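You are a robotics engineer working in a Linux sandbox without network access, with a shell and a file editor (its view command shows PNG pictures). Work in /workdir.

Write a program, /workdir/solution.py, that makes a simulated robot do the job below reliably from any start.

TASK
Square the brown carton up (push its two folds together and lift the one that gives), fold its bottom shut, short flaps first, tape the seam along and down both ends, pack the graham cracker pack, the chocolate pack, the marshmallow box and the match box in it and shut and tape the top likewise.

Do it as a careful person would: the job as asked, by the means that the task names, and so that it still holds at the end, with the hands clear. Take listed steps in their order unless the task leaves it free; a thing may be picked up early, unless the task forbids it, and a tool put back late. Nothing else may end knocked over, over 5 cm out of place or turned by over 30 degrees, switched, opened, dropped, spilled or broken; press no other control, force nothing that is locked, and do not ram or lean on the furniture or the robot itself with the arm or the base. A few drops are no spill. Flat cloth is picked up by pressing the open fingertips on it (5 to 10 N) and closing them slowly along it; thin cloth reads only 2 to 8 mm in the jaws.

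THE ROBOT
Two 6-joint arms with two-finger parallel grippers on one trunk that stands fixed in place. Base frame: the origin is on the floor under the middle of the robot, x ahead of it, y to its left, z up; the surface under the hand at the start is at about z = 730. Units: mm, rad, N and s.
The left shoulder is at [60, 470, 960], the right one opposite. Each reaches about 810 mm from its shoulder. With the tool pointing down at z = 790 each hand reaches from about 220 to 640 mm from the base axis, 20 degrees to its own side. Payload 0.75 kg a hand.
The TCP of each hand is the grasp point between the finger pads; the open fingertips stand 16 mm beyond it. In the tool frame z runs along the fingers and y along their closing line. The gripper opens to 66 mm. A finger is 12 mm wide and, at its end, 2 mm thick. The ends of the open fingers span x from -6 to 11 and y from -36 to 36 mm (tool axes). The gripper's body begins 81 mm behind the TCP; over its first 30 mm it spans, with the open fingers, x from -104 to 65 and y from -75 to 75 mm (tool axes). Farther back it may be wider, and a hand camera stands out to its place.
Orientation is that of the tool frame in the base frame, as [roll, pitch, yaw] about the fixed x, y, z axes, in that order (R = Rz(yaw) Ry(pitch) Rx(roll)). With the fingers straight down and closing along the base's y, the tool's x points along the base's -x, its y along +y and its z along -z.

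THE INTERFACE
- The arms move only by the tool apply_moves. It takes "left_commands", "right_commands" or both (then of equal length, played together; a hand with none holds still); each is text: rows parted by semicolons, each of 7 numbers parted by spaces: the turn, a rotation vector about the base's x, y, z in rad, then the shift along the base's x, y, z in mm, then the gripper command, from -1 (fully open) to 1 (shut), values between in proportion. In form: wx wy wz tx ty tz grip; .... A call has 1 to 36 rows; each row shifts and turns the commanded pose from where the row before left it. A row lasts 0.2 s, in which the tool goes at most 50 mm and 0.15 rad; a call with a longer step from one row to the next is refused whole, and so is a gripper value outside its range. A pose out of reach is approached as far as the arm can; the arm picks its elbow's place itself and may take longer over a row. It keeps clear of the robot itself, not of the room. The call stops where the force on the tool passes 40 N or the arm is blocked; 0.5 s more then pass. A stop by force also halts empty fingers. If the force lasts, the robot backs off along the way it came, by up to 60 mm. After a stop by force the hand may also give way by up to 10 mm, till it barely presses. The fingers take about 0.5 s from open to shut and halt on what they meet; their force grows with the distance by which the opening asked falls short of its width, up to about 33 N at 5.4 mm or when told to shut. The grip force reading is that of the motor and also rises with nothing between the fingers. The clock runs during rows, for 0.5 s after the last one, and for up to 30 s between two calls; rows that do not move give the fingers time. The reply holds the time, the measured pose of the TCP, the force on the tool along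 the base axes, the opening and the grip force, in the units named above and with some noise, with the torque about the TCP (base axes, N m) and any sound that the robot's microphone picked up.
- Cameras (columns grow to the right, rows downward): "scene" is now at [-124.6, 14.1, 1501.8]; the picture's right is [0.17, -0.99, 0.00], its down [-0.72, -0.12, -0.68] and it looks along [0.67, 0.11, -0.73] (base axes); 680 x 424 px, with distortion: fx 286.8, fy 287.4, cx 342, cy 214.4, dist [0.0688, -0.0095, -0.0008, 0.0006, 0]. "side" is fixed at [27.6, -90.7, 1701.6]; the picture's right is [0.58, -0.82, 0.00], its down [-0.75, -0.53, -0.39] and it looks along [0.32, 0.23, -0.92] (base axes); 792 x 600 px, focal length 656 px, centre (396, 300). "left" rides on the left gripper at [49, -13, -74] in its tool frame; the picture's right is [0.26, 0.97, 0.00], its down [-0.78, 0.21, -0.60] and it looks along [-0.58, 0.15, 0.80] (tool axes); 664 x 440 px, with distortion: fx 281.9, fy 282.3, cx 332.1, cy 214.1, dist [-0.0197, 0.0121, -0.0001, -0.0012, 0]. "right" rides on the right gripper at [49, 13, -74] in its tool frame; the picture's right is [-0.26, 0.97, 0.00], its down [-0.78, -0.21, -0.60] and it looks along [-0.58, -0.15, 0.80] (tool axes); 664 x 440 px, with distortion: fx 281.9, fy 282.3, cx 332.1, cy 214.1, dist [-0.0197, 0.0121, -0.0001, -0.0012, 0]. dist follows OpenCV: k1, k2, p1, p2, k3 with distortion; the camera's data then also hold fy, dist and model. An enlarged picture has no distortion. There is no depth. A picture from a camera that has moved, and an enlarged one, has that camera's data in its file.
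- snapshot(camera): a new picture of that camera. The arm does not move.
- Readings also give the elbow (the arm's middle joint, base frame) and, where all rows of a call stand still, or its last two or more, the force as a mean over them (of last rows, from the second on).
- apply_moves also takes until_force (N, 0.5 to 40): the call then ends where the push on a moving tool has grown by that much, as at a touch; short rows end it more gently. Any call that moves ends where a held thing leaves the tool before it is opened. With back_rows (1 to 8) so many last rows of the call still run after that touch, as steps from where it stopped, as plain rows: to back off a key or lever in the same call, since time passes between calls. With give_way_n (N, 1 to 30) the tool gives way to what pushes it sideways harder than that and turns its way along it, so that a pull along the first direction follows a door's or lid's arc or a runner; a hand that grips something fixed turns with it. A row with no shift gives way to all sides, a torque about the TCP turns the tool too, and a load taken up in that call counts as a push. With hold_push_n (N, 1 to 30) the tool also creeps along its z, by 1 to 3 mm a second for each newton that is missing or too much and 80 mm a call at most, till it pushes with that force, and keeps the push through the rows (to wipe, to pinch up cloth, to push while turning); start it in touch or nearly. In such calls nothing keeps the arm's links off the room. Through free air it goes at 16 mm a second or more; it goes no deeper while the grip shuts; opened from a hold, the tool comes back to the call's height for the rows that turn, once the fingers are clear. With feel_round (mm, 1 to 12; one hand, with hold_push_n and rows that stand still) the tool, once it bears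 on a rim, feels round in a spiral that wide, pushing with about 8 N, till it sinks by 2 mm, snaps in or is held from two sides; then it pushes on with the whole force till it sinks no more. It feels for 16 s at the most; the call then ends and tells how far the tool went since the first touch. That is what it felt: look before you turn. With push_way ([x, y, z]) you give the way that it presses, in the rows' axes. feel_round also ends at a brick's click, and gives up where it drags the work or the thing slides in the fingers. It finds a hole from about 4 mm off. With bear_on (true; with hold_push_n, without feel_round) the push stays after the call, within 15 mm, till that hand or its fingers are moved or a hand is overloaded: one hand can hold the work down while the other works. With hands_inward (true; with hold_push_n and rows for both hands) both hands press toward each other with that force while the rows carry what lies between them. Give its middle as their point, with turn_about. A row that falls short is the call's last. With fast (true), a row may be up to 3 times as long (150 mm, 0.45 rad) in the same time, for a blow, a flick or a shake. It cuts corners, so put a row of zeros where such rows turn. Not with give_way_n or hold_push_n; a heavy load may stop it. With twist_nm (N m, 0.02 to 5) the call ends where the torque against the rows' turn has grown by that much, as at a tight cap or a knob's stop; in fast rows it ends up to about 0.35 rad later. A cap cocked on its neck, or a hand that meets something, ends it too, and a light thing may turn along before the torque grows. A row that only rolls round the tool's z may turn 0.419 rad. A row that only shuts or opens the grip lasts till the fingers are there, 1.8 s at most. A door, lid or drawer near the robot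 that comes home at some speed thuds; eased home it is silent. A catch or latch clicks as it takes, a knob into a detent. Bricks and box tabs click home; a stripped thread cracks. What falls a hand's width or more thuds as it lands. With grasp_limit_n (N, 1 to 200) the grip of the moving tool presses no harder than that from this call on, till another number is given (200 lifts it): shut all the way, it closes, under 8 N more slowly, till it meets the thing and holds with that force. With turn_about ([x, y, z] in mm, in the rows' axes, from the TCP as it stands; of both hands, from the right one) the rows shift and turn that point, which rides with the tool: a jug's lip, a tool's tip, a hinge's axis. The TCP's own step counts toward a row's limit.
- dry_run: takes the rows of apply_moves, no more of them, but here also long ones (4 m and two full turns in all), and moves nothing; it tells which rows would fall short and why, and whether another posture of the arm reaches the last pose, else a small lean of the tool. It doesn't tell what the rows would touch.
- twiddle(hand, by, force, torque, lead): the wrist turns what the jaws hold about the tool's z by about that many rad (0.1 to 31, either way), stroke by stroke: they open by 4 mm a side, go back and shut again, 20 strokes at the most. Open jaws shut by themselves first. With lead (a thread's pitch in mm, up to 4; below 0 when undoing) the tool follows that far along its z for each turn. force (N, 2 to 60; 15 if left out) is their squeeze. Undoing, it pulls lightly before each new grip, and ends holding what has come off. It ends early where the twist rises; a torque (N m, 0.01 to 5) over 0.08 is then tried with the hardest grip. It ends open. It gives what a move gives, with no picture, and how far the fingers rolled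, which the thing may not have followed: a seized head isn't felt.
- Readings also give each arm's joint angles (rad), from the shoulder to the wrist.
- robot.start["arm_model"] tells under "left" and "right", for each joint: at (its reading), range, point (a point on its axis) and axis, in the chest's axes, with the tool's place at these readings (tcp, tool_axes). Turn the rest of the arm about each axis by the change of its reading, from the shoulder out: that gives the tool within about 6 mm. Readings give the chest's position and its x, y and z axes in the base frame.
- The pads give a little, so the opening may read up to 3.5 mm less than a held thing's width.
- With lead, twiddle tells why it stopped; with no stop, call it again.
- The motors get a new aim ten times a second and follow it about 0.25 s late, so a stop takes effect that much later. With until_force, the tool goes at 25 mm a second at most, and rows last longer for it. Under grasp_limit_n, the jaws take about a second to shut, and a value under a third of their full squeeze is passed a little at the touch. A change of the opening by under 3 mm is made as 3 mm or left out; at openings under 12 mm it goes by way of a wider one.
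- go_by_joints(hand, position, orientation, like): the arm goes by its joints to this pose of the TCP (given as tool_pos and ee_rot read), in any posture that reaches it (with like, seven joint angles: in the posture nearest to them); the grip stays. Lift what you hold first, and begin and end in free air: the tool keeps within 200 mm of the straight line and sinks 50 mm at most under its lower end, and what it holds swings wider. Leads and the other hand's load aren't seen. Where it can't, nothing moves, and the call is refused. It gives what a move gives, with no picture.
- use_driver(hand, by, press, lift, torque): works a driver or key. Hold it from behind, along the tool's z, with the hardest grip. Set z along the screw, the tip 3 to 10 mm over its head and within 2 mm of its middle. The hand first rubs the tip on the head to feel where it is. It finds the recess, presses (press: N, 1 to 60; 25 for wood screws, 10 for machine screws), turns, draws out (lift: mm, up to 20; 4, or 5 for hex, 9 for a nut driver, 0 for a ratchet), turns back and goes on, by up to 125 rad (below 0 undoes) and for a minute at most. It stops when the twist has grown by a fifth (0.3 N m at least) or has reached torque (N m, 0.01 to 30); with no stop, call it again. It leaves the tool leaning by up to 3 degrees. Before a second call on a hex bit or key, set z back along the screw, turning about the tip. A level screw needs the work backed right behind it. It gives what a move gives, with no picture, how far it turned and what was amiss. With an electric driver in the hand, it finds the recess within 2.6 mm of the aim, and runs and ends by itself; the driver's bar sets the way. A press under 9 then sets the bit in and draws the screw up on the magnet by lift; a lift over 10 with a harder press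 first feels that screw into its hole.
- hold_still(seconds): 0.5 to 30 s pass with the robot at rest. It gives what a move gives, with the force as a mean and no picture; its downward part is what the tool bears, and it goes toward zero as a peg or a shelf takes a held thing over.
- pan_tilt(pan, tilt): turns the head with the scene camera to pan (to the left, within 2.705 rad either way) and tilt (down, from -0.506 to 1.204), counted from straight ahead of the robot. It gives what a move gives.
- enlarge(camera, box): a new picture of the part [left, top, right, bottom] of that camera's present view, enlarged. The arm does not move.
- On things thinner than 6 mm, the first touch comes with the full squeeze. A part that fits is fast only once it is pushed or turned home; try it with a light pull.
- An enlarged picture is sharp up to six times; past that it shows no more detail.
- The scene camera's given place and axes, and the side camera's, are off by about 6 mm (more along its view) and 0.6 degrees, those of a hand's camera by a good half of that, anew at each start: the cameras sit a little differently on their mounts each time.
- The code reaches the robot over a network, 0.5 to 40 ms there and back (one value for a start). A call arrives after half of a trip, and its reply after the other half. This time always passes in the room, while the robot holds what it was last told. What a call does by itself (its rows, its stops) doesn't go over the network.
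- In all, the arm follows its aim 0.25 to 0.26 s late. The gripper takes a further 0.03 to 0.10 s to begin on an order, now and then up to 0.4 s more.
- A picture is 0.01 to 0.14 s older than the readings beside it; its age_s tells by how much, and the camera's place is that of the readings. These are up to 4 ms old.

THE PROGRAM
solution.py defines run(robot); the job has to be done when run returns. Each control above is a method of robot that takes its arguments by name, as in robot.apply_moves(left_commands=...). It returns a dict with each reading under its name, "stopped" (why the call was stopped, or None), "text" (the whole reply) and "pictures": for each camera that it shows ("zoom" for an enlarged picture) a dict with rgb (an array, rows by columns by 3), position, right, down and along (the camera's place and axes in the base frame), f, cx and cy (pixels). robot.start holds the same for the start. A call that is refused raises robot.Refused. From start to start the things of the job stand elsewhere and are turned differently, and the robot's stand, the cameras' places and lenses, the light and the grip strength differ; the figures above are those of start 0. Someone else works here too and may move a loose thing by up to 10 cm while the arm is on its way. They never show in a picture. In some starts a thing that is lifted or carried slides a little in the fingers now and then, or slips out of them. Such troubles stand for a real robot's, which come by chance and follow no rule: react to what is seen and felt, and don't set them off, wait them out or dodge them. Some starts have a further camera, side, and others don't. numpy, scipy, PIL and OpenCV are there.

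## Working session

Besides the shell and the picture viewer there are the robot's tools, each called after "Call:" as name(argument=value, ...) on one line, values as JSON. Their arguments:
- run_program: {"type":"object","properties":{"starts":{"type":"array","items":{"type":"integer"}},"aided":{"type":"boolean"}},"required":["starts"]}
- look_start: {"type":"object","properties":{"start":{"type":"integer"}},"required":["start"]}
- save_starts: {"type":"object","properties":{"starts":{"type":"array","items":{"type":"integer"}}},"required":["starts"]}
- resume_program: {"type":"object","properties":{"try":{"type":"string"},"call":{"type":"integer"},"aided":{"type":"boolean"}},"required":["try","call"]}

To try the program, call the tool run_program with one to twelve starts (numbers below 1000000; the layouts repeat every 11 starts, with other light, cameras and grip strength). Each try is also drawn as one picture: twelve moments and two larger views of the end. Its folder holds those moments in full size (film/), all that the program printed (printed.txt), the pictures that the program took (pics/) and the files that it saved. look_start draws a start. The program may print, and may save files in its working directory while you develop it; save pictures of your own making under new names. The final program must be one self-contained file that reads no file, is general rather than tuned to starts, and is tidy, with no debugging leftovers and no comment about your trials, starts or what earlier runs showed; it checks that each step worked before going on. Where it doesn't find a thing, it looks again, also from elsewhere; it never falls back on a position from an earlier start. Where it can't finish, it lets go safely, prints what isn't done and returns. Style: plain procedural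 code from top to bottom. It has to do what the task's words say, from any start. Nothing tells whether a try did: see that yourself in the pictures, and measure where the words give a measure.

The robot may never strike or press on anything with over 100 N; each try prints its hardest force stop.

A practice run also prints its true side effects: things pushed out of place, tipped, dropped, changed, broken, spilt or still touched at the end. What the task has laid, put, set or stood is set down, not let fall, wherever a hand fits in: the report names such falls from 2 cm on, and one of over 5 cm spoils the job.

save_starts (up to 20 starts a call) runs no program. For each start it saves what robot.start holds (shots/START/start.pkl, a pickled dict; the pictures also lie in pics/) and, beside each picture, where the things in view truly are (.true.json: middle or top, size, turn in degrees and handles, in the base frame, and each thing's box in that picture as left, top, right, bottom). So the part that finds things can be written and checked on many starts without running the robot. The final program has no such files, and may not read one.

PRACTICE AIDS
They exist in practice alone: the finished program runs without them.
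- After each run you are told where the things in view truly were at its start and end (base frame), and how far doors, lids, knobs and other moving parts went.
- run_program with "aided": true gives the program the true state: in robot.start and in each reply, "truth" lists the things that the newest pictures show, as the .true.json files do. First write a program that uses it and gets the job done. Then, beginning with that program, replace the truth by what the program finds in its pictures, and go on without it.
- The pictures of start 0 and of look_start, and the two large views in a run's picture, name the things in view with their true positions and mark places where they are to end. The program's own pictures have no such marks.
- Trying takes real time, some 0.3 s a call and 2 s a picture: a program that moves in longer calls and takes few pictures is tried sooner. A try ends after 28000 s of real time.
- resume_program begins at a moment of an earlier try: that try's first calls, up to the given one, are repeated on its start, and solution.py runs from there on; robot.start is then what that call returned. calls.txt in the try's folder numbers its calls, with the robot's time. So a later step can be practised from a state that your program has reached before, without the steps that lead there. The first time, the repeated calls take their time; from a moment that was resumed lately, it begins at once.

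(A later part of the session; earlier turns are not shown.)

```bash
cd /workdir; cat dev/x_cycle.py; for s in 1 2 9 4; do echo "== $s"; grep -E "SLIP|REST|BACK|fit |pinch|tow|hang|there|laid|TROUBLE|STOP|FAILED" runs/112_start$s/log.txt | cut -c1-230 | head -50; done
```

```text
# harness: drop the gun again and again beside the folded carton
SLIP={}
_play=play
def play(planned,tries=3):
    names=[f.name for f in traceback.extract_stack()]
    if SLIP and list(planned)==['right'] and SLIP['in'] in names and len(planned['right'])>=SLIP['least'] and 15<gap('right')<30 and 'take' not in names:
        pl=planned['right']; a,b=SLIP['part']; n=max(1,int(len(pl)*(a+(b-a)*SLIP['u']))); what=SLIP['in']; SLIP.clear()
        _play({'right':pl[:n]}); note('SLIP in',what,'row',n,'of',len(pl)); gunlog('slip',False)
        jaws(right=66); state['robot'].hold_still(seconds=1.0); state['halted']='slip'
        return False
    return _play(planned,tries)
def CYCLES(n=4):
    rng=np.random.default_rng(int(abs(joint_offset['left'][3])*1e7)+CALLS[0])
    kinds=[('lift_gun',20,(0.35,0.7)),('lift_gun',20,(0.5,0.85)),('lift_gun',20,(0.7,1)),('lift_gun',20,(0.7,1)),('sight_gun',3,(0,1))]
    pose=bring_gun(GUN_AT_HAND)
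    for _ in range(n):
        k=kinds[rng.integers(len(kinds))]; SLIP.update({'in':k[0],'least':k[1],'part':k[2],'u':rng.uniform()})
        state.update(held=WORK_GRIP,track=0)
        try:
            try: lift_gun(pose); sight_gun()
            finally: lay_gun()
        except Trouble as t: note('   TROUBLE',repr(t))
        SLIP.clear(); scene_view(vec(560,-300,TABLE),1100); note('   REST',gun_truth(),'call',CALLS[0])
        pose=bring_gun(GUN_AT_HAND); note('   BACK',pose,'call',CALLS[0],'t',state['reading']['t'])
== 1
   pinched r tip[ 317.3 -103.6  960.4] err[-0.2 -0.2  0.4] F[ 3.  4. -0.] gap2.7
SLIP in sight_gun row 4 of 7
   TROUBLE Trouble('the tape gun is not in the hand as it should be')
   REST None call 347
   TROUBLE Trouble('the tape gun lies where it cannot be slid') need:126 < shove_gun:893 < <lambda>:1525
   fit [8.4 7.4 7.6 7.  7.5 7.4] [ 651.8 -238.6  755.5  467.8   -1.6    1. ] ([672.0, -274.0, 759.0], 105.0, 0, [713.0, -360.0, 759.0]) call 355
   fit [8.  6.2 6.5 6.6 4.8 6.6] [ 651.6 -238.   755.5 -253.8    0.2    0.6] ([672.0, -274.0, 759.0], 105.0, 0, [713.0, -360.0, 759.0]) call 361
   TROUBLE Trouble('the tape gun lies out of reach') need:126 < retrieve_gun:1511
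   TROUBLE Trouble('the tape gun lies where it cannot be slid') need:126 < shove_gun:893 < <lambda>:1525
   fit [8.3 7.3 7.6 7.4 7.6 7.5] [ 647.5 -238.7  760.4  105.2    1.2    1.1] ([672.0, -274.0, 759.0], 105.0, 0, [713.0, -360.0, 759.0]) call 370
   fit [8.1 6.2 6.6 6.4 5.1 6.5] [ 654.8 -238.9  752.5  105.2    0.1   -0.5] ([672.0, -274.0, 759.0], 105.0, 0, [713.0, -360.0, 759.0]) call 376
   TROUBLE Trouble('the tape gun lies out of reach') need:126 < retrieve_gun:1511
   TROUBLE Trouble('the tape gun lies where it cannot be slid') need:126 < shove_gun:893 < <lambda>:1525
   fit [8.3 7.5 7.6 6.8 7.5 7.5] [ 648.6 -241.7  759.7  111.1   -4.1   -0.1] ([672.0, -274.0, 759.0], 105.0, 0, [713.0, -360.0, 759.0]) call 385
   fit [7.9 6.2 6.6 6.6 5.  6.6] [ 653.9 -238.6  753.6  105.5    1.3    0.2] ([672.0, -274.0, 759.0], 105.0, 0, [713.0, -360.0, 759.0]) call 391
   TROUBLE Trouble('the tape gun lies out of reach') need:126 < retrieve_gun:1511
   TROUBLE Trouble('the tape gun lies where it cannot be slid') need:126 < shove_gun:893 < <lambda>:1525
   fit [8.3 7.4 7.6 7.5 7.6 7.5] [ 647.7 -242.7  761.4  109.1   -2.8    1.2] ([672.0, -274.0, 759.0], 105.0, 0, [713.0, -360.0, 759.0]) call 400
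   fit [8.  6.2 6.6 6.5 5.  6.5] [ 655.4 -236.3  753.5  104.3    1.1    2.5] ([672.0, -274.0, 759.0], 105.0, 0, [713.0, -360.0, 759.0]) call 406
   TROUBLE Trouble('the tape gun lies out of reach') need:126 < retrieve_gun:1511
   TROUBLE Trouble('the tape gun lies where it cannot be slid') need:126 < shove_gun:893 < <lambda>:1525
   fit [8.4 7.5 7.7 7.2 7.5 7.5] [ 648.6 -242.2  759.   109.5   -4.1    0.6] ([672.0, -274.0, 759.0], 105.0, 0, [713.0, -360.0, 759.0]) call 415
   fit [8.  6.2 6.6 6.4 4.9 6.6] [ 653.5 -239.3  754.5  104.3    2.3    1.7] ([672.0, -274.0, 759.0], 105.0, 0, [713.0, -360.0, 759.0]) call 421
   TROUBLE Trouble('the tape gun lies out of reach') need:126 < retrieve_gun:1511
   TROUBLE Trouble('the tape gun lies where it cannot be slid') need:126 < shove_gun:893 < <lambda>:1525
   fit [8.4 7.5 7.7 6.8 7.5 7.6] [ 648.1 -241.9  760.3  106.3    0.3    1.2] ([672.0, -274.0, 759.0], 105.0, 0, [713.0, -360.0, 759.0]) call 430
   fit [8.1 6.2 6.7 6.7 5.1 6.5] [ 654.8 -238.3  755.9  105.1    0.8    4.2] ([672.0, -274.0, 759.0], 105.0, 0, [713.0, -360.0, 759.0]) call 436
   TROUBLE Trouble('the tape gun lies out of reach') need:126 < retrieve_gun:1511
   TROUBLE Trouble('the tape gun lies where it cannot be slid') need:126 < shove_gun:893 < <lambda>:1525
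FAILED Trouble('the tape gun cannot be got back') bring_gun:1534 < CYCLES:2082 < <module>:1
== 2
   pinched r tip[314.8 -98.  962.3] err[1.4 1.  2.3] F[-0.  2. -0.] gap2.4
SLIP in lift_gun row 54 of 74
   TROUBLE Trouble('the tape gun slipped')
   REST None call 424
   TROUBLE Trouble('the tape gun is not in sight') find_gun:835 < shove_gun:890 < <lambda>:1525
   fit [3.4 4.2 3.3 3.4 3.8 3.4] [ 664.7 -244.3  754.8  280.9   -0.1  178.5] ([660.0, -210.0, 757.0], -83.0, 176, [666.0, -115.0, 751.0]) call 435
   fit [2.9 4.4 3.3 3.  3.1 2.6] [ 655.9 -243.1  757.2  -81.4    0.7  177.6] ([660.0, -210.0, 757.0], -83.0, 176, [666.0, -115.0, 751.0]) call 441
   TROUBLE Trouble('the tape gun lies out of reach') need:126 < retrieve_gun:1511
   TROUBLE Trouble('the tape gun is not in sight') find_gun:835 < shove_gun:890 < <lambda>:1525
   fit [3.6 4.2 3.3 3.3 3.8 3.4] [ 656.6 -241.8  754.8  275.6   -1.   178.8] ([660.0, -210.0, 757.0], -83.0, 176, [666.0, -115.0, 751.0]) call 453
   fit [3.  4.6 3.3 3.1 3.1 2.6] [ 660.1 -243.   753.1  279.2    2.3  181.8] ([660.0, -210.0, 757.0], -83.0, 176, [666.0, -115.0, 751.0]) call 459
   TROUBLE Trouble('the tape gun lies out of reach') need:126 < retrieve_gun:1511
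   TROUBLE Trouble('the tape gun is not in sight') find_gun:835 < shove_gun:890 < <lambda>:1525
   fit [3.6 4.4 3.3 3.3 3.7 3.2] [ 655.7 -242.4  756.4  -82.2    3.5  179. ] ([660.0, -210.0, 757.0], -83.0, 176, [666.0, -115.0, 751.0]) call 471
   fit [3.  4.6 3.3 3.1 3.2 2.5] [ 659.1 -244.2  754.7  276.7    1.8  177.3] ([660.0, -210.0, 757.0], -83.0, 176, [666.0, -115.0, 751.0]) call 477
   TROUBLE Trouble('the tape gun lies out of reach') need:126 < retrieve_gun:1511
   TROUBLE Trouble('the tape gun is not in sight') find_gun:835 < shove_gun:890 < <lambda>:1525
   fit [3.7 4.6 3.6 3.4 4.  3.6] [ 655.2 -243.9  757.6  277.8    2.4  177.3] ([660.0, -210.0, 757.0], -83.0, 176, [666.0, -115.0, 751.0]) call 489
   fit [3.  4.5 3.1 3.2 3.1 2.7] [ 656.5 -242.3  755.5  277.1    1.6  179. ] ([660.0, -210.0, 757.0], -83.0, 176, [666.0, -115.0, 751.0]) call 495
   TROUBLE Trouble('the tape gun lies out of reach') need:126 < retrieve_gun:1511
   TROUBLE Trouble('the tape gun is not in sight') find_gun:835 < shove_gun:890 < <lambda>:1525
   fit [3.5 4.4 3.3 3.3 3.9 3.7] [ 655.7 -241.6  756.5  -81.2    1.4  180.2] ([660.0, -210.0, 757.0], -83.0, 176, [666.0, -115.0, 751.0]) call 507
   fit [3.  4.3 3.2 3.3 3.1 2.5] [ 665.1 -242.5  754.  -441.8    1.   179.8] ([660.0, -210.0, 757.0], -83.0, 176, [666.0, -115.0, 751.0]) call 513
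   TROUBLE Trouble('the tape gun lies out of reach') need:126 < retrieve_gun:1511
   TROUBLE Trouble('the tape gun is not in sight') find_gun:835 < shove_gun:890 < <lambda>:1525
   fit [3.6 4.5 3.4 3.4 3.8 3.7] [ 656.7 -243.7  756.7  -82.7    2.   178.1] ([660.0, -210.0, 757.0], -83.0, 176, [666.0, -115.0, 751.0]) call 525
   fit [3.  4.6 3.2 3.1 3.1 2.8] [ 658.9 -242.9  753.3  -82.     2.7  177.5] ([660.0, -210.0, 757.0], -83.0, 176, [666.0, -115.0, 751.0]) call 531
   TROUBLE Trouble('the tape gun lies out of reach') need:126 < retrieve_gun:1511
   TROUBLE Trouble('the tape gun is not in sight') find_gun:835 < shove_gun:890 < <lambda>:1525
FAILED Trouble('the tape gun cannot be got back') bring_gun:1534 < CYCLES:2082 < <module>:1
== 9
   pinched r tip[315.1 -96.2 956.7] err[-0.5 -0.  -3.3] F[-1. -3. -1.] gap2.4
SLIP in sight_gun row 1 of 7
   TROUBLE Trouble('the tape gun is not in the hand as it should be')
   REST None call 315
   TROUBLE Trouble('the tape gun lies where it cannot be slid') need:126 < shove_gun:893 < <lambda>:1525
   fit [6.8 6.7 8.8 5.8 6.5 7.3] [ 663.3 -351.2  781.2 -213.1  -28.9  -90.2] ([692.0, -350.0, 779.0], 131.0, 90, [753.0, -421.0, 762.0]) call 326
   fit [6.4 6.6 8.7 8.7 4.5 7.3] [ 672.7 -323.5  783.6  129.2  -24.   -92.7] ([692.0, -350.0, 779.0], 131.0, 90, [753.0, -421.0, 762.0]) call 332
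   tow [ 634.9 -271.   866.4] tool [ 61.9 -18.2 -76.4]
   pinch r tip[ 637.  -270.   866.3] err[ 2.2  1.1 -0. ] F[-3. -2.  0.] gap21.9 thud
   there r tip[ 329.5 -354.3  863.3] err[ 0.5  1.2 -2.2] F[ 4.  3. -0.] gap20.0
   TROUBLE Trouble('the tape gun is not in sight') find_gun:835 < shove_gun:890 < <lambda>:1525
   fit [4.7 4.7 8.7 8.6 5.8 7.3] [ 408.4 -351.1  782.7 -215.5  -25.9  -89.3] ([438.0, -373.0, 779.0], 144.0, 90, [514.0, -428.0, 762.0]) call 356
   fit [5.8 5.8 8.7 8.8 5.2 7.4] [ 407.1 -351.1  784.2  143.8  -24.4  -89.7] ([438.0, -373.0, 779.0], 144.0, 90, [514.0, -428.0, 762.0]) call 362
   hang [ 535.1 -444.6  736. ] tool [  -0.    0. -100.]
   pinch r tip[ 536.1 -443.7  735.4] err[ 1.1  0.9 -0.6] F[ 2. -1.  3.] gap34.0
   there r tip[ 451.4 -439.5 1049.7] err[ 1.4  0.5 -5.3] F[-7. -1. -8.] gap34.0
   laid r tip[ 418.  -546.3  816.8] err[ 2.9 -0.3  1.6] F[-3.  4.  4.] gap33.8
   BACK [ 510.8 -420.6  -39. ] call 420 t 740.3
SLIP in lift_gun row 48 of 74
   TROUBLE Trouble('the tape gun slipped')
   REST None call 450
   BACK [ 511.6 -422.4  -40. ] call 486 t 816.9
SLIP in sight_gun row 4 of 7
   REST None call 530
   TROUBLE Trouble('the tape gun lies where it cannot be slid') need:126 < shove_gun:893 < <lambda>:1525
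   fit [6.1 5.4 6.7 6.1 4.9 6.5] [ 627.9 -252.8  781.9  146.1  -26.6  -91.9] ([668.0, -262.0, 759.0], 118.0, 0, [727.0, -337.0, 759.0]) call 538
   fit [6.6 5.6 5.9 5.9 4.  5.4] [ 641.7 -228.3  750.4  115.1    4.3    2.3] ([668.0, -262.0, 759.0], 118.0, 0, [727.0, -337.0, 759.0]) call 544
   TROUBLE Trouble('the tape gun lies out of reach') need:126 < retrieve_gun:1511
   TROUBLE Trouble('the tape gun lies where it cannot be slid') need:126 < shove_gun:893 < <lambda>:1525
   fit [6.1 5.5 6.6 6.5 4.7 6.5] [ 628.9 -254.4  782.   145.9  -26.3  -89.2] ([668.0, -262.0, 759.0], 118.0, 0, [727.0, -337.0, 759.0]) call 553
   fit [6.5 5.8 6.  6.  4.1 5.4] [ 640.9 -232.4  754.9  117.4    2.     1.8] ([668.0, -262.0, 759.0], 118.0, 0, [727.0, -337.0, 759.0]) call 559
   tow [ 653.6 -102.4  737.4] tool [ 57.6  46.7 -67.1]
   TROUBLE Trouble('the fingers came down on something') need:126 < pinch_gun:1460 < retrieve_gun:1513
   TROUBLE Trouble('the tape gun lies where it cannot be slid') need:126 < shove_gun:893 < <lambda>:1525
   fit [6.4 5.9 6.5 6.2 4.9 6.3] [ 663.4 -266.2  785.6  508.7  -36.8  -91.8] ([681.0, -255.0, 759.0], 116.0, 0, [738.0, -331.0, 759.0]) call 576
   fit [7.3 6.  6.3 6.2 4.  5.8] [ 662.4 -222.4  752.3  115.1   -0.7    0.3] ([681.0, -255.0, 759.0], 116.0, 0, [738.0, -331.0, 759.0]) call 582
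   TROUBLE Trouble('the tape gun lies out of reach') need:126 < retrieve_gun:1511
   TROUBLE Trouble('the tape gun lies where it cannot be slid') need:126 < shove_gun:893 < <lambda>:1525
   fit [6.3 5.6 6.6 6.3 4.7 6.4] [ 622.7 -240.6  787.1  155.   -28.4  -92.6] ([681.0, -255.0, 759.0], 116.0, 0, [738.0, -331.0, 759.0]) call 591
   fit [6.  5.2 5.4 5.4 3.9 5.1] [ 656.4 -217.8  757.7  114.8   -0.6    2.3] ([681.0, -255.0, 759.0], 116.0, 0, [738.0, -331.0, 759.0]) call 597
   TROUBLE Trouble('the tape gun lies out of reach') need:126 < retrieve_gun:1511
   TROUBLE Trouble('the tape gun lies where it cannot be slid') need:126 < shove_gun:893 < <lambda>:1525
   fit [6.3 6.1 6.6 6.3 4.9 6.4] [ 626.7 -232.6  783.8  149.9  -29.7  -89.7] ([681.0, -255.0, 759.0], 116.0, 0, [738.0, -331.0, 759.0]) call 606
   fit [6.4 5.4 5.6 5.6 4.  5.2] [ 662.7 -222.1  752.9 -246.9    1.     0.6] ([681.0, -255.0, 759.0], 116.0, 0, [738.0, -331.0, 759.0]) call 612
   TROUBLE Trouble('the tape gun lies out of reach') need:126 < retrieve_gun:1511
   TROUBLE Trouble('the tape gun lies where it cannot be slid') need:126 < shove_gun:893 < <lambda>:1525
   fit [6.4 5.7 6.6 6.4 4.9 6.4] [ 661.6 -265.   784.1  147.9  -33.6  -91.8] ([681.0, -255.0, 759.0], 116.0, 0, [738.0, -331.0, 759.0]) call 621
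   fit [7.2 6.  6.3 6.2 4.1 5.8] [ 661.3 -224.   755.9  114.4   -0.3    0.4] ([681.0, -255.0, 759.0], 116.0, 0, [738.0, -331.0, 759.0]) call 627
   TROUBLE Trouble('the tape gun lies out of reach') need:126 < retrieve_gun:1511
   TROUBLE Trouble('the tape gun lies where it cannot be slid') need:126 < shove_gun:893 < <lambda>:1525
== 4
   STOP stopped in row 5 (left hand): the held thing left the tool; the commanded pose is now the measured one [[-0.66, 0.51, 1.64, -0.0, 1.0, -2.13]]
   TROUBLE Trouble('the chocolate pack slipped from the fingers') need:126 < carry:977 < relay:997 < fetch:1010
   STOP stopped in row 5 (left hand): the held thing left the tool; the commanded pose is now the measured one [[-0.53, 1.0, 0.72, -0.03, 1.33, -1.18]]
   TROUBLE Trouble('the match box slipped from the fingers') need:126 < carry:977 < relay:997 < fetch:1010
   STOP stopped in row 11 (left hand): the force on the tool passed its limit at 40 N (the readings are from after the stop); the commanded pose is now the measured one [[-0.79, 0.74, 1.59, -0.36, 0.62, -2.12], [0.27, 0.43, 2.11, 
   STOP stopped in row 10 (left hand): the force on the tool passed its limit at 40 N (the readings are from after the stop); the commanded pose is now the measured one [[-0.78, 0.73, 1.61, -0.37, 0.63, -2.1], [0.29, 0.47, 2.07, 0
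   STOP stopped in row 9 (left hand): the force on the tool passed its limit at 40 N (the readings are from after the stop); the commanded pose is now the measured one [[-0.8, 0.74, 1.6, -0.36, 0.62, -2.13], [0.26, 0.44, 2.11, 0.7
   STOP stopped in row 7 (left hand): the force on the tool passed its limit at 40 N (the readings are from after the stop); the commanded pose is now the measured one [[-0.78, 0.71, 1.64, -0.38, 0.6, -2.1], [0.29, 0.49, 2.05, 0.7
   STOP stopped in row 9 (left hand): the force on the tool passed its limit at 40 N (the readings are from after the stop); the commanded pose is now the measured one [[-0.79, 0.76, 1.55, -0.36, 0.66, -2.09], [0.26, 0.43, 2.13, 0
   TROUBLE Trouble('the folds do not give') need:126 < square:1130
   pinched r tip[314.2 -94.2 962.3] err[-0.2  0.7  2.3] F[2. 2. 0.] gap2.4
SLIP in lift_gun row 54 of 74
   TROUBLE Trouble('the tape gun slipped')
   REST None call 710
   TROUBLE Trouble('the tape gun is not in sight') find_gun:835 < shove_gun:890 < <lambda>:1525
   fit [3.  4.2 3.1 3.4 3.4 2.7] [ 440.  -326.1  760.4  400.6   -4.   178. ] ([404.0, -345.0, 757.0], 41.0, 176, [322.0, -393.0, 751.0]) call 721
   fit [2.7 4.3 2.3 1.6 1.5 2.1] [ 438.9 -329.1  759.4   40.4   -2.8  179.5] ([404.0, -345.0, 757.0], 41.0, 176, [322.0, -393.0, 751.0]) call 727
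   hang [ 298.8 -414.8  736. ] tool [   0.    0. -100.]
   pinch r tip[ 296.  -416.4  735.2] err[-2.8 -1.6 -0.8] F[-1. -1.  1.] gap22.0
   there r tip[ 449.4 -438.6 1048.7] err[-0.6  1.4 -6.3] F[ 7.  1. -2.] gap22.0
   laid r tip[ 412.7 -552.9  783.9] err[ 1.6  0.6 -0.9] F[-2.  3.  1.] gap21.7
   BACK [ 510.9 -423.4  -38.9] call 775 t 1100.4
SLIP in lift_gun row 51 of 74
   TROUBLE Trouble('the tape gun slipped')
   REST None call 807
   BACK [ 507.4 -421.4  -38.6] call 839 t 1177.1
SLIP in sight_gun row 4 of 7
   REST None call 872
   TROUBLE Trouble('the tape gun is not in sight') find_gun:835 < shove_gun:890 < <lambda>:1525
   fit [4.6 7.2 4.3 4.4 4.  4.5] [ 669.6 -415.2  758.1 -201.5    0.7  179. ] ([697.0, -435.0, 757.0], 159.0, 174, [778.0, -486.0, 751.0]) call 883
   fit [4.1 5.8 3.6 3.5 2.7 3.5] [ 677.9 -420.1  751.7  158.7    0.6  180.3] ([697.0, -442.0, 757.0], 158.0, 175, [777.0, -493.0, 751.0]) call 889
   tow [ 566.1 -433.8  735.3] tool [ 49.9   8.5 -86.3]
   pinch r tip[ 571.  -432.3  735.5] err[4.9 1.6 0.3] F[-1.  0.  2.] gap20.3
   STOP stopped in row 23 (right hand): the held thing left the tool; the commanded pose is now the measured one [[0.41, 0.31, 2.56, -1.36, 0.06, 1.57]]
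   TROUBLE Trouble('the tape gun slipped') need:126 < retrieve_gun:1514
   TROUBLE Trouble('the tape gun is not in sight') find_gun:835 < shove_gun:890 < <lambda>:1525
   fit [5.3 7.3 4.3 4.3 3.7 4.5] [ 458.3 -367.7  759.5  148.3    0.2  179.1] ([485.0, -394.0, 757.0], 148.0, 176, [555.0, -458.0, 751.0]) call 916
   fit [4.4 6.1 3.2 3.2 2.6 2.7] [ 462.4 -369.9  754.2 -211.8   -0.8  180.4] ([485.0, -394.0, 757.0], 148.0, 176, [555.0, -458.0, 751.0]) call 922
   hang [ 587.  -477.2  736. ] tool [  -0.    0. -100.]
   pinch r tip[ 585.6 -476.7  733.5] err[-1.4  0.5 -2.5] F[-4.  0.  2.] gap22.0
   there r tip[ 451.4 -440.4 1050.5] err[ 1.4 -0.4 -4.5] F[-6. -0. -7.] gap22.0
   laid r tip[ 415.6 -553.5  784.4] err[ 4.4  0.1 -0.4] F[-3.  4.  1.] gap21.7
   BACK [ 511.5 -423.2  -38.5] call 970 t 1402.6
SLIP in sight_gun row 5 of 7
   REST None call 1005
   TROUBLE Trouble('the tape gun lies where it cannot be slid') need:126 < shove_gun:893 < <lambda>:1525
   fit [10.2  8.9  9.1  8.8  7.9  8.1] [ 717.4 -265.8  755.1  112.    -3.     1.6] ([730.0, -293.0, 759.0], 108.0, 0, [775.0, -377.0, 759.0]) call 1013
   fit [9.5 7.8 8.1 8.  5.6 7.4] [ 713.5 -260.   755.8  469.5   -0.9    1.6] ([730.0, -293.0, 759.0], 108.0, 0, [775.0, -377.0, 759.0]) call 1019
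   TROUBLE Trouble('the tape gun lies out of reach') need:126 < retrieve_gun:1511
   TROUBLE Trouble('the tape gun lies where it cannot be slid') need:126 < shove_gun:893 < <lambda>:1525
```

```bash
cd /workdir; cat src/6square.py; grep -n "" runs/112_start4/log.txt | sed -n 1,140p | cut -c1-220
```

```text
# ---------------------------------------------------------------- squaring the carton up

BENCH = vec(385, 55, -90)


def edgewise(toward, lean):
    """Tool orientation that leans on the fingers' edge, the tips ahead and the camera on top."""
    return frame(leaning(toward, lean), np.cross(toward, Z))


def find_tube(guess):
    """The lying tube's pose, which is near a guess, and the angle of its short walls."""
    for view in looks(placed(vec(140, 0, 60), guess), 750):
        rims = [(view, 0, *rim(view, ('card',), ('table', 'shade', 'paper'), most=400))]
        fits = [fit_outlines(rims, lambda numbers: [placed(lying(numbers[3]), numbers)], np.r_[guess, angle], (20, 20, 5, 15), gates)
                for angle in (90, 105, 65, 35, 10) for gates in ((40, 15, 5, 2.5), (110, 25, 10, 5, 2.5))]
        numbers, doubt, count = max(fits, key=lambda fit: fit[2])
        note('   tube', view['camera'], numbers, doubt, count, len(rims[0][2]), 'true', true_tube())
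        if count > 70 and doubt.max() < 4:
            return numbers[:3], numbers[3]
    raise Trouble('the carton is not in sight')


def is_square():
    """Get clear, and see whether the carton that was pushed open rests square."""
    park(*HANDS)
    pose, angle = find_tube(state['opened at'])
    state['box'] = np.r_[placed((LENGTH + WIDTH * np.cos(np.radians(angle))) / 2 * X, pose)[:2], pose[2]]
    return angle > 70


def drag():
    """Slide the flat carton under two fingertips to where both hands can work on it."""
    for _ in range(7):
        flat = find_flat()[0]
        note('   flat', flat, true_tube())
        if np.all(np.abs(flat - BENCH) < (16, 16, 4.5)):
            return flat
        for lean in (10, 14, 18, 22):
            tips = [{hand: (placed(vec(along, 0, 10), flat + (BENCH - flat) * part), edgewise(-SIDE[hand] * Y, lean))
                     for hand, along in zip(HANDS, (35, 325))} for part in np.linspace(0, 1, 6)]
            if all(posture(hand, (p - 12 * SIDE[hand] * Y, R)) is not None for pair in tips for hand, (p, R) in pair.items()):
                break
        jaws(0, 0)
        for hand in HANDS:
            travel(hand, raised(tips[0][hand], 70))
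        move(**{hand: raised(tips[0][hand], 8) for hand in HANDS}, step=15)
        need(creep({hand: -Z for hand in HANDS}, 30, give=6), 'the fingers do not find the carton')
        rep('   on it')
        deeper = {hand: np.clip((35 - np.linalg.norm(force(hand))) / 4, 0, 4) for hand in HANDS}
        depth = {hand: (aim(hand)[0] - tips[0][hand][0])[2] - deeper[hand] for hand in HANDS}
        move(**{hand: [raised(pair[hand], depth[hand]) for pair in tips] for hand in HANDS}, step=10)
        move(**{hand: (aim(hand)[0] + np.clip(lag(hand), -8, 8) * vec(1, 1, 0), aim(hand)[1]) for hand in HANDS}, step=4)
        rep('   dragged')
        move(**{hand: raised(tips[-1][hand], 70) for hand in HANDS}, step=10)
        park(*HANDS)
    raise Trouble('the flat carton does not follow the fingers')


def squeeze_open(flat, height):
    """Push the folds together, the right one at a height, and lift that one. Returns the path of its hand if it gave."""
    across = turn(Z, flat[2]) @ X
    stop, fold = placed(-21 * X, flat), placed((LENGTH + WIDTH + 16) * X, flat)
    hook = frame(leaning(-across, 25), -across)
    outer = -33 * hook[:, 1]
    ready = {'left': (stop + 10 * Z, edgewise(across, 18)), 'right': (fold - outer + 10 * Z, hook)}
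    jaws(0, 66)
    for hand in HANDS:
        travel(hand, raised(ready[hand], 90))
    move(**ready, step=20)
    settle(*HANDS)
    need(creep({hand: -Z for hand in HANDS}, 26), 'the fingers do not find the table')
    rep('   table')
    table = tip('right')[2]
    go('right', ((fold - outer) * vec(1, 1, 0) + (table + height) * Z, hook), step=5)
    settle('right', within=0.5)
    need(creep({'right': -across}, 62, step=2.5), 'the fingers do not find the folds')
    rep('   folds')
    stop, hinge, span = aim('left')[0], tip('right') - WIDTH * across - 5.6 * Z, np.linalg.norm(tip('right') + outer - tip('left'))
    note('   height', tip('right')[2] - table, 'span', span)

    def lifted(angle, push):
        return hinge + (WIDTH - push) * (np.cos(np.radians(angle)) * across + np.sin(np.radians(angle)) * Z), hook

    def backing(push, lean=18):
        return stop + push * across + (lean - 18) * 0.2 * Z, edgewise(across, lean)

    gave = move(left=[backing(8), backing(14), backing(14), backing(11)],
                right=[lifted(3, 11), lifted(7, 18), lifted(14, 18), lifted(24, 14)], step=3)
    rep('   24'); note('   span', np.linalg.norm(tip('right') + outer - tip('left')) - span)
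    if gave and np.linalg.norm(tip('right') + outer - tip('left')) < span - 4:
        return lifted, backing
    move(left=backing(-6), right=lifted(1, -8), step=8)
    return None


def square():
    """Open the flat carton, and bend it past square for long enough that it rests square."""
    if 'opened at' in state and is_square():
        return
    for height in (10, 8.5, 11.5, 7, 10):
        flat = drag()
        paths = squeeze_open(flat, height)
        if paths:
            break
        move(**{hand: raised(aim(hand), 90) for hand in HANDS})
        park(*HANDS)
    need(paths, 'the folds do not give')
    lifted, backing = paths
    state['opened at'] = flat
    move(left=[backing(6, 26), backing(5, 35)], right=[lifted(32, 12), lifted(45, 11)], step=8)
    go('right', [lifted(angle, push) for angle, push in ((55, 11), (65, 12), (75, 14), (84, 16), (90, 17))], step=8)
    rep('   90')
    go('left', [raised(backing(-6, 35), 8), raised(backing(-30, 30), 70), raised(backing(-170, 18), 220)], step=15)
    go('right', [lifted(angle, push) for angle, push in ((98, 17), (106, 15), (114, 12), (122, 9), (130, 7), (137, 6))], step=8)
    rep('   135')
    state['robot'].hold_still(seconds=10)
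    shift('right', 130 * Z, step=25)
    need(is_square(), 'the carton does not stay square')


def is_standing():
    """Get clear, and see whether the tube stands on its flaps or lies on its side."""
    park(*HANDS)
    upended, (x, y, yaw) = see_carton([np.array(lying(90)) - LENGTH / 2 * X, standing(UPENDED, 0, 0)], 90)
    state['box'] = vec(x, y, yaw % 180 - 180)
    state.pop('bulk', None)
    if upended:
        stands(box=vec(x, y, (yaw + 120) % 180 - 120), rim=UPENDED, short=0, long=0)
    return upended


def stand_up():
    """Pinch the upper bottom flap, and set the tube down on its top flaps."""
    if is_standing():
        return
    middle, pinch = placed((WIDTH / 2 + 3) * Z, state['box']), vec(0, -95, WIDTH / 2 + 2)
    facing, final = state['box'][2], FLAP_STATION[2] - 180
    goal = placed(0 * Z, FLAP_STATION)
    aside = goal - 45 * Y

    def hanging(place, yaw, pitch, clearance):
        attitude = turn(Z, yaw) @ turn(X, -pitch)
        centre = np.array(place)
        centre[2] = TABLE + 132 * np.sin(np.radians(pitch)) + 82 * np.cos(np.radians(pitch)) + clearance
        return centre + attitude @ pinch, attitude @ frame(Y, -Z)

    inward, R = turn(Z, facing) @ Y, hanging(middle, facing, 25, 0)[1]
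    on_flap = middle + turn(Z, facing) @ pinch
    jaws(right=56)
    travel('right', (on_flap - 65 * inward + 100 * Z, R))
    go('right', [(on_flap - 65 * inward + 8 * Z, R), (on_flap, R)], step=15)
    settle('right')
    state['right']['gap'] = 0
    go('right', (on_flap + 45 * inward - 45 * R[:, 2], R), step=6)
    jaws(right=0)
    need(gap('right') > 0.5, 'the fingers missed the flap')
    go('right', hanging(middle, facing, 25, 30), step=12)
    parts = np.linspace(0, 1, 7)[1:]
    tipping = [hanging(middle + (aside - middle) * part ** 0.5, facing + (-135 - facing) * part ** 2, 25 + 65 * part, 32) for part in parts]
    turning = [hanging(aside + (goal - aside) * part ** 2, -135 + (final + 135) * part, 90, 32 - 8 * part) for part in parts]
    need(go('right', tipping + turning, step=20), 'the carton slipped')
    go('right', hanging(goal, final, 90, 0), step=6)
    rep('   stood', 'right')
    jaws(right=40)
    shift('right', 75 * Z)
    stands(box=FLAP_STATION, rim=UPENDED, short=0, long=0)
    need(is_standing(), 'the carton does not stand')
1:== survey call 2 t 1.6
2:calibrated 21 2013 offsets [-0.6  0.3 -0.4  0.1 -1.6  1.4  0.8  0.5 -0.4 -2.2 -0.7 -0.2] scene [ 0.8  0.4 -0.9] [-0.1  0.2 -0.1]
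3:edge 226.0
4:== make_room call 53 t 102.2
5:   locate scene red [ 538.9 -439.7   -1.1] [0.6 0.5 0.3] 347 [92.  1.  0.]
6:   locate right red [ 541.2 -437.7   -2.3] [0.3 0.2 0.2] 426 [90.  1.  0.]
7:   locate right red [ 542.  -437.9   -2.2] [0.3 0.2 0.2] 484 [90.  1.  0.]
8:   took r tip[ 484.1 -453.6  745.4] err[2.7 0.1 2.4] F[-1.  0.  1.] gap21.7
9:   gun [ 542.  -437.9   -2.2] ([535.0, -439.0, 759.0], -3.0, 0)
10:   locate scene red [ 466.9 -459.    56.3] [0.4 0.5 0.3] 414 [94.  1.  0.]
11:   locate scene purple [410.4 207.   83.1] [0.7 0.8 1. ] 88 [58.  1.  0.]
12:   chocolate pack [410.4 207.   83.1] ([407.0, 206.0, 743.0], -97.0, 0)
13:   locate left purple [413.  203.5  83.6] [0.3 0.7 0.4] 132 [44.  0.  0.]
14:   locate left purple [413.2 203.2  83.6] [0.2 0.4 0.4] 130 [44.  0.  0.]
15:   took l tip[413.4 194.7 744. ] err[ 1.1 -0.5  2. ] F[-1.  2.  0.] gap49.7
16:   to [420. 230.  90.] grip [ 0.  0. -1.]
17:   STOP stopped in row 5 (left hand): the held thing left the tool; the commanded pose is now the measured one [[-0.66, 0.51, 1.64, -0.0, 1.0, -2.13]]
18:   TROUBLE Trouble('the chocolate pack slipped from the fingers') need:126 < carry:977 < relay:997 < fetch:1010
19:   T trouble C[400, -4, 732] yaw-88 tilt0 lw=2
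20:   locate scene purple [411.8 206.8  83.8] [0.7 0.7 1. ] 96 [57.  2.  0.]
21:   chocolate pack [411.8 206.8  83.8] ([408.0, 206.0, 743.0], -96.0, 0)
22:   locate left purple [414.8 204.3  84.2] [0.3 0.7 0.5] 146 [44.  0.  0.]
23:   locate left purple [414.5 203.2  84.2] [0.2 0.3 0.3] 167 [44.  0.  0.]
24:   took l tip[412.3 195.3 740.7] err[-1.4  0.  -1.3] F[-4.  4.  0.] gap49.7
25:   to [420. 230.  90.] grip [ 0.  0. -1.]
26:   in hand 1.2 0.7 [133, 133, 95, 133, 69, 62] ([407.0, 209.0, 812.0], -96.0, 0)
27:   locate scene purple [418.1 235.   89.3] [0.7 0.7 0.9] 89 [57.  1.  0.]
28:   chocolate pack [418.1 235.   89.3] ([415.0, 234.0, 743.0], -90.0, 0)
29:   locate scene yellow [579.1 170.4  38.2] [1.1 0.9 1.5] 134 [80.  0.  0.]
30:   match box [579.1 170.4  38.2] ([576.0, 170.0, 743.0], 37.0, 0)
31:   locate left yellow [581.4 165.1  37.5] [0.4 0.4 0.7] 129 [87.  1.  0.]
32:   locate left yellow [581.5 164.9  37.3] [0.3 0.3 0.5] 159 [81.  1.  0.]
33:   took l tip[577.5 159.3 745.5] err[ 2.4 -0.7  3.5] F[10. -6. -1.] gap47.6
34:   to [560. 210.   0.] grip [ 0.  -0.1 -1. ]
35:   STOP stopped in row 5 (left hand): the held thing left the tool; the commanded pose is now the measured one [[-0.53, 1.0, 0.72, -0.03, 1.33, -1.18]]
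36:   TROUBLE Trouble('the match box slipped from the fingers') need:126 < carry:977 < relay:997 < fetch:1010
37:   T trouble C[400, -4, 732] yaw-88 tilt0 lw=2
38:   locate scene yellow [576.7 165.   44.3] [1.2 0.9 1.9] 139 [81.  0.  0.]
39:   match box [576.7 165.   44.3] ([572.0, 165.0, 743.0], 42.0, 0)
40:   locate left yellow [577.  160.4  42.4] [0.3 0.3 0.6] 182 [89.  1.  0.]
41:   locate left yellow [577.4 160.2  42.1] [0.3 0.3 0.5] 162 [81.  0.  0.]
42:   took l tip[571.  153.8 739.1] err[-0.4 -1.1 -2.9] F[-7.  5.  0.] gap47.6
43:   to [560. 210.   0.] grip [ 0.  -0.1 -1. ]
44:   in hand 2.6 -1.8 [259, 238, 138, 259, 223, 238] ([573.0, 165.0, 816.0], 43.0, 0)
45:   locate scene yellow [559.8 213.3 180.5] [1.5 1.1 2. ] 82 [79.  0.  0.]
46:   match box [559.8 213.3 180.5] ([556.0, 214.0, 743.0], 0.0, 0)
47:   locate scene green [309.8 281.1  63.3] [0.6 0.7 0.6] 158 [67.  2.  0.]
48:   graham cracker pack [309.8 281.1  63.3] ([306.0, 280.0, 750.0], -117.0, 0)
49:   locate scene pink [532.6 294.7  19.4] [1.4 1.  1. ] 96 [84.  0.  0.]
50:   marshmallow box [532.6 294.7  19.4] ([529.0, 295.0, 751.0], 21.0, 0)
51:== insist(square) call 242 t 314.5
52:   flat [399.3 109.3 -88.1] [396.  110.9 -88.   -1.    0. ]
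53:   on it l tip[402.1  74.3 738.2] err[ 1.7 -0.1  6.2] F[-9. 13. 15.] gap0.0 r tip[ 411.1 -215.   741. ] err[0.9 0.4 7. ] F[ -9. -10.  26.] gap0.0
54:   dragged l tip[384.1  16.7 737.1] err[ 7.1 -1.   8.4] F[ 7. -6.  1.] gap0.0 r tip[ 385.8 -270.2  742.2] err[7.8 5.4 9.6] F[7. 3. 4.] gap0.0
55:   flat [381.7  55.1 -88.5] [378.   56.9 -88.   -1.    0. ]
56:   table l tip[383.5  76.3 729.2] err[2.3 0.1 5.2] F[-9.  9. 11.] gap0.0 r tip[ 392.6 -320.1  743.3] err[1.4 0.7 5.4] F[-14.  -9.  24.] gap65.1
57:   folds l tip[384.4  75.  729.4] err[ 3.2 -1.1  5.4] F[-5.  6. 10.] gap0.0 r tip[ 392.3 -290.7  752.3] err[ 1.9 -4.9 -1.1] F[-3. -8.  4.] gap66.1
58:   height 8.9 span 395.8
59:   STOP stopped in row 11 (left hand): the force on the tool passed its limit at 40 N (the readings are from after the stop); the commanded pose is now the measured one [[-0.79, 0.74, 1.59, -0.36, 0.62, -2.12], [0.27,
60:   24 l tip[387.3  75.1 729.5] err[0. 0. 0.] F[ 1. -2.  4.] gap0.3 r tip[ 397.9 -291.1  762.8] err[0. 0. 0.] F[ 1. -0. -0.] gap65.5
61:   span 0.9
62:   flat [387.   67.  -88.5] [383.   68.9 -88.   -1.    0. ]
63:   table l tip[386.3  85.1 729.3] err[-0.2 -2.9  5.3] F[-8. 10. 11.] gap0.0 r tip[ 397.6 -307.5  743.3] err[0.4 1.4 5.3] F[-14.  -9.  27.] gap65.1
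64:   folds l tip[386.7  84.5 729.4] err[ 0.2 -3.5  5.4] F[-7.  9. 14.] gap0.3 r tip[ 398.9 -281.3  749.4] err[ 2.6 -4.9 -2.4] F[-6. -8.  4.] gap66.1
65:   height 6.1 span 396.0
66:   STOP stopped in row 10 (left hand): the force on the tool passed its limit at 40 N (the readings are from after the stop); the commanded pose is now the measured one [[-0.78, 0.73, 1.61, -0.37, 0.63, -2.1], [0.29, 
67:   24 l tip[386.4  84.5 729.5] err[-0.  -0.1  0.1] F[ 1. -1.  4.] gap0.3 r tip[ 404.  -281.4  757.9] err[0. 0. 0.] F[ 0. -0.  1.] gap65.5
68:   span 0.5
69:   flat [388.4  78.3 -87.9] [383.   78.8 -87.   -1.    0. ]
70:   on it l tip[389.9  41.1 739.2] err[ 0.3 -2.3  7.2] F[-5.  8. 11.] gap0.0 r tip[ 399.5 -245.1  740.6] err[-0.6  1.4  6.6] F[-12. -10.  21.] gap0.0
71:   dragged l tip[381.   17.2 737. ] err[ 4.  -2.3  9. ] F[ 6. -7.  0.] gap0.0 r tip[ 386.3 -269.   742.3] err[ 8.7  6.3 10.4] F[6. 4. 5.] gap0.0
72:   flat [380.2  56.2 -88.4] [377.   55.9 -88.   -1.    0. ]
73:   table l tip[381.9  74.1 729.1] err[ 2.3 -3.1  5.1] F[-4.  6.  9.] gap0.3 r tip[ 391.6 -319.2  743.3] err[0.7 0.5 5.4] F[-16.  -6.  24.] gap65.1
74:   folds l tip[381.7  74.2 729.2] err[ 2.1 -3.   5.2] F[-6.  9. 16.] gap0.3 r tip[ 391.7 -291.7  754. ] err[ 1.8 -4.5 -0.9] F[-5. -6.  3.] gap66.1
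75:   height 10.6 span 396.1
76:   STOP stopped in row 9 (left hand): the force on the tool passed its limit at 40 N (the readings are from after the stop); the commanded pose is now the measured one [[-0.8, 0.74, 1.6, -0.36, 0.62, -2.13], [0.26, 0.
77:   24 l tip[381.7  74.2 729.3] err[0. 0. 0.] F[ 2. -1.  4.] gap0.0 r tip[ 396.6 -291.9  759.8] err[0. 0. 0.] F[-0.  1.  0.] gap66.1
78:   span 0.5
79:   flat [381.   67.4 -87.6] [377.   67.8 -87.   -1.    0. ]
80:   table l tip[380.9  86.7 729.1] err[ 0.7 -1.7  5.1] F[-11.  13.  15.] gap0.3 r tip[ 396.5 -309.8  743.4] err[-0.4 -1.4  5.4] F[-18.  -9.  26.] gap65.5
81:   folds l tip[381.5  85.9 729.3] err[ 1.4 -2.4  5.3] F[-9. 11. 15.] gap0.3 r tip[ 399.2 -279.3  749.4] err[ 3.8 -5.9 -1. ] F[-7. -9.  7.] gap66.1
82:   height 6.0 span 395.7
83:   STOP stopped in row 7 (left hand): the force on the tool passed its limit at 40 N (the readings are from after the stop); the commanded pose is now the measured one [[-0.78, 0.71, 1.64, -0.38, 0.6, -2.1], [0.29, 0.
84:   24 l tip[381.3  85.9 729.4] err[0. 0. 0.] F[ 2. -2.  4.] gap0.3 r tip[ 404.3 -279.9  751.3] err[0. 0. 0.] F[ 0. -0.  0.] gap66.1
85:   span 0.9
86:   flat [381.2  78.1 -86.5] [377.   80.7 -86.   -1.    0. ]
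87:   on it l tip[382.6  40.2 740. ] err[-0.8 -3.   6. ] F[-4.  5.  9.] gap0.0 r tip[ 400.7 -245.3  740.4] err[-0.5  0.9  6.4] F[-10.  -8.  20.] gap0.0
88:   dragged l tip[381.6  14.6 739.5] err[ 3.8 -4.2  9.5] F[ 5. -7.  0.] gap0.0 r tip[ 384.9 -271.   741.2] err[ 7.9  6.1 10.1] F[7. 5. 4.] gap0.0
89:   flat [386.7  53.  -90.4] [383.  55. -90.  -1.   0.]
90:   table l tip[390.8  71.4 729. ] err[ 3.9 -2.6  5. ] F[-4.  7.  9.] gap0.0 r tip[ 387.4 -323.3  743.5] err[ 3.3 -0.2  5.5] F[-12.  -6.  22.] gap65.1
91:   folds l tip[390.7  71.5 729.1] err[ 3.8 -2.5  5.1] F[-7.  9. 15.] gap0.0 r tip[ 388.2 -294.6  753.3] err[ 3.8 -4.  -0.2] F[-4. -8.  5.] gap66.1
92:   height 9.8 span 396.2
93:   STOP stopped in row 9 (left hand): the force on the tool passed its limit at 40 N (the readings are from after the stop); the commanded pose is now the measured one [[-0.79, 0.76, 1.55, -0.36, 0.66, -2.09], [0.26, 
94:   24 l tip[390.5  71.5 729.2] err[0. 0. 0.] F[ 1. -2.  4.] gap0.0 r tip[ 395.3 -295.2  760.3] err[0. 0. 0.] F[ 1. -0.  1.] gap65.5
95:   span 0.8
96:   TROUBLE Trouble('the folds do not give') need:126 < square:1130
97:   T trouble C[386, -49, 732] yaw-88 tilt0
98:   flat [386.4  63.6 -88.9] [382.   65.9 -88.   -1.    0. ]
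99:   table l tip[387.9  83.8 729.3] err[ 1.9 -0.8  5.3] F[-5.  7.  8.] gap0.0 r tip[ 396.9 -311.7  743.5] err[3.1 0.7 5.6] F[-11.  -7.  21.] gap65.1
100:   folds l tip[388.2  83.5 729.5] err[ 2.2 -1.1  5.5] F[-5.  6. 10.] gap0.0 r tip[ 397.4 -282.3  752.2] err[ 4.3 -4.8 -1.3] F[-3. -5.  2.] gap66.1
101:   height 8.7 span 395.9
102:   24 l tip[390.8  82.5 729.2] err[4.6 8.9 5.2] F[-1. 10.  6.] gap0.0 r tip[ 404.5 -271.7  804.9] err[  7.6 -16.   -1.2] F[ -1. -17.   0.] gap66.1
103:   span -6.5
104:   90 l tip[394.2  85.3 730.4] err[8.1 5.7 3. ] F[ 0.  8. 11.] gap0.0 r tip[ 399.4 -119.1  907.5] err[ 5.1  3.2 17.8] F[-4. -4. 16.] gap64.4
105:   135 l tip[385.  256.1 946.8] err[2.4 1.6 2.8] F[ 1. -2. -2.] gap0.0 r tip[396.3 -10.4 861.7] err[ 4.3 -0.7 10. ] F[-6. -8. 11.] gap65.5
106:   tube scene [394.4  83.4 -88.9  92. ] [0.8 1.8 0.3 0.7] 204 325 true [391.  83. -89.  -1.   0.]
107:== insist(stand_up) call 567 t 730.6
108:   box scene [396.2 -25.9 -88.9] [0.5 0.4 0.2] [218, 218, 119, 119] 403 1 true [348. -33.] -89 
109:   stood r tip[ 314.4 -100.1  959.3] err[0.4 2.9 2.3] F[ 2.  3. 17.] gap2.4
110:   box scene [371.8 -40.3 -44.9] [0.6 0.4 0.3] [103, 103, 231, 231] 428 3 true [368. -41.] -44 
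111:== insist(fold_flaps) call 585 t 770.3
112:   box scene [371.9 -40.2 -45. ] [0.7 0.5 0.4] [165, 165] 429 3 true [368. -41.] -44 
113:   box scene [371.8 -39.9 -45.2] [0.7 0.5 0.4] [166, 166] 468 3 true [368. -41.] -44 lw=89 rw=89
114:   bent l tip[313.7  22.  881.5] err[ 9.1 -4.9 12.2] F[ 11. -14.   2.] gap0.0 r tip[432.  -94.1 878.5] err[-7.1 13.2  9.2] F[-13.   1.   8.] gap0.0
115:   box scene [372.4 -37.3 -45.2] [0.7 0.5 0.4] [196, 196] 438 1 true [368. -38.] -44 
116:   pinched r tip[314.2 -94.2 962.3] err[-0.2  0.7  2.3] F[2. 2. 0.] gap2.4
117:   box scene [ 365.3 -119.7  -11.9] [0.6 0.4 0.2] [226, 226] 496 1 true [ 362. -119.] -12 rbf=86
118:   box scene [ 365.3 -119.6  -12.3] [0.6 0.4 0.2] [235, 235] 473 1 true [ 362. -119.] -12 lbf=87 lw=89 rbf=86 rw=89
119:   30 l tip[400.5 -69.5 967.9] err[10.5  6.   3.5] F[-4. 11.  2.] gap0.0 r tip[ 373.6 -171.9  962.5] err[ 3.6 -1.9 -1.9] F[-4. -8.  3.] gap0.0
120:   90 l tip[ 392.8 -101.8  927. ] err[ 8.8  1.8 14.9] F[ 6. -3.  6.] gap0.0 r tip[ 376.6 -138.   919.8] err[0.6 3.9 7.7] F[ 1. -0. 11.] gap0.0
121:   held l tip[ 320.7 -115.2  917. ] err[-0.6 -4.9 18.5] F[-1.  1. 16.] gap65.8
122:   T held C[378, -42, 861] yaw168 tilt90 rbf=90 fbf=90 bbf=90 lbf=90 lw=89 ftf=-4 btf=4
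123:== CYCLES call 637 t 890.1
124:   locate scene red [ 467.1 -459.    56.2] [0.4 0.5 0.3] 415 [94.  1.  0.]
125:   locate right red [ 470.  -454.6   55.1] [0.5 0.4 0.3] 370 [81.  1.  0.]
126:   locate right red [ 468.3 -458.1   54.9] [0.4 0.4 0.2] 318 [89.  0.  0.]
127:   took r tip[ 450.5 -519.2  743.7] err[ 2.  -1.7  0.7] F[3. 0. 0.] gap21.7
128:   gun [ 468.3 -458.1   54.9] ([465.0, -460.0, 759.0], 55.0, 0)
129:   locate scene red [ 511.4 -423.7  -39.3] [0.6 0.5 0.2] 361 [89.  1.  0.]
130:   locate right red [ 512.6 -423.3  -39.3] [0.2 0.2 0.2] 469 [71.  0.  0.]
131:   locate right red [ 513.4 -423.7  -39.2] [0.2 0.2 0.1] 511 [71.  1.  0.]
132:   took r tip[ 452.9 -400.   743.8] err[-2.5 -0.2 -1.2] F[ 1. -0.  3.] gap21.7
133:   gun [ 513.4 -423.7  -39.2] ([507.0, -423.0, 759.0], -39.0, 0)
134:SLIP in lift_gun row 54 of 74
135:    slip read 181 -206 -93 p51 true None tq 0.23 gap 21.7
136:   TROUBLE Trouble('the tape gun slipped')
137:   REST None call 710
138:   TROUBLE Trouble('the tape gun is not in sight') find_gun:835 < shove_gun:890 < <lambda>:1525
139:   fit [3.  4.2 3.1 3.4 3.4 2.7] [ 440.  -326.1  760.4  400.6   -4.   178. ] ([404.0, -345.0, 757.0], 41.0, 176, [322.0, -393.0, 751.0]) call 721
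140:   fit [2.7 4.3 2.3 1.6 1.5 2.1] [ 438.9 -329.1  759.4   40.4   -2.8  179.5] ([404.0, -345.0, 757.0], 41.0, 176, [322.0, -393.0, 751.0]) call 727
```

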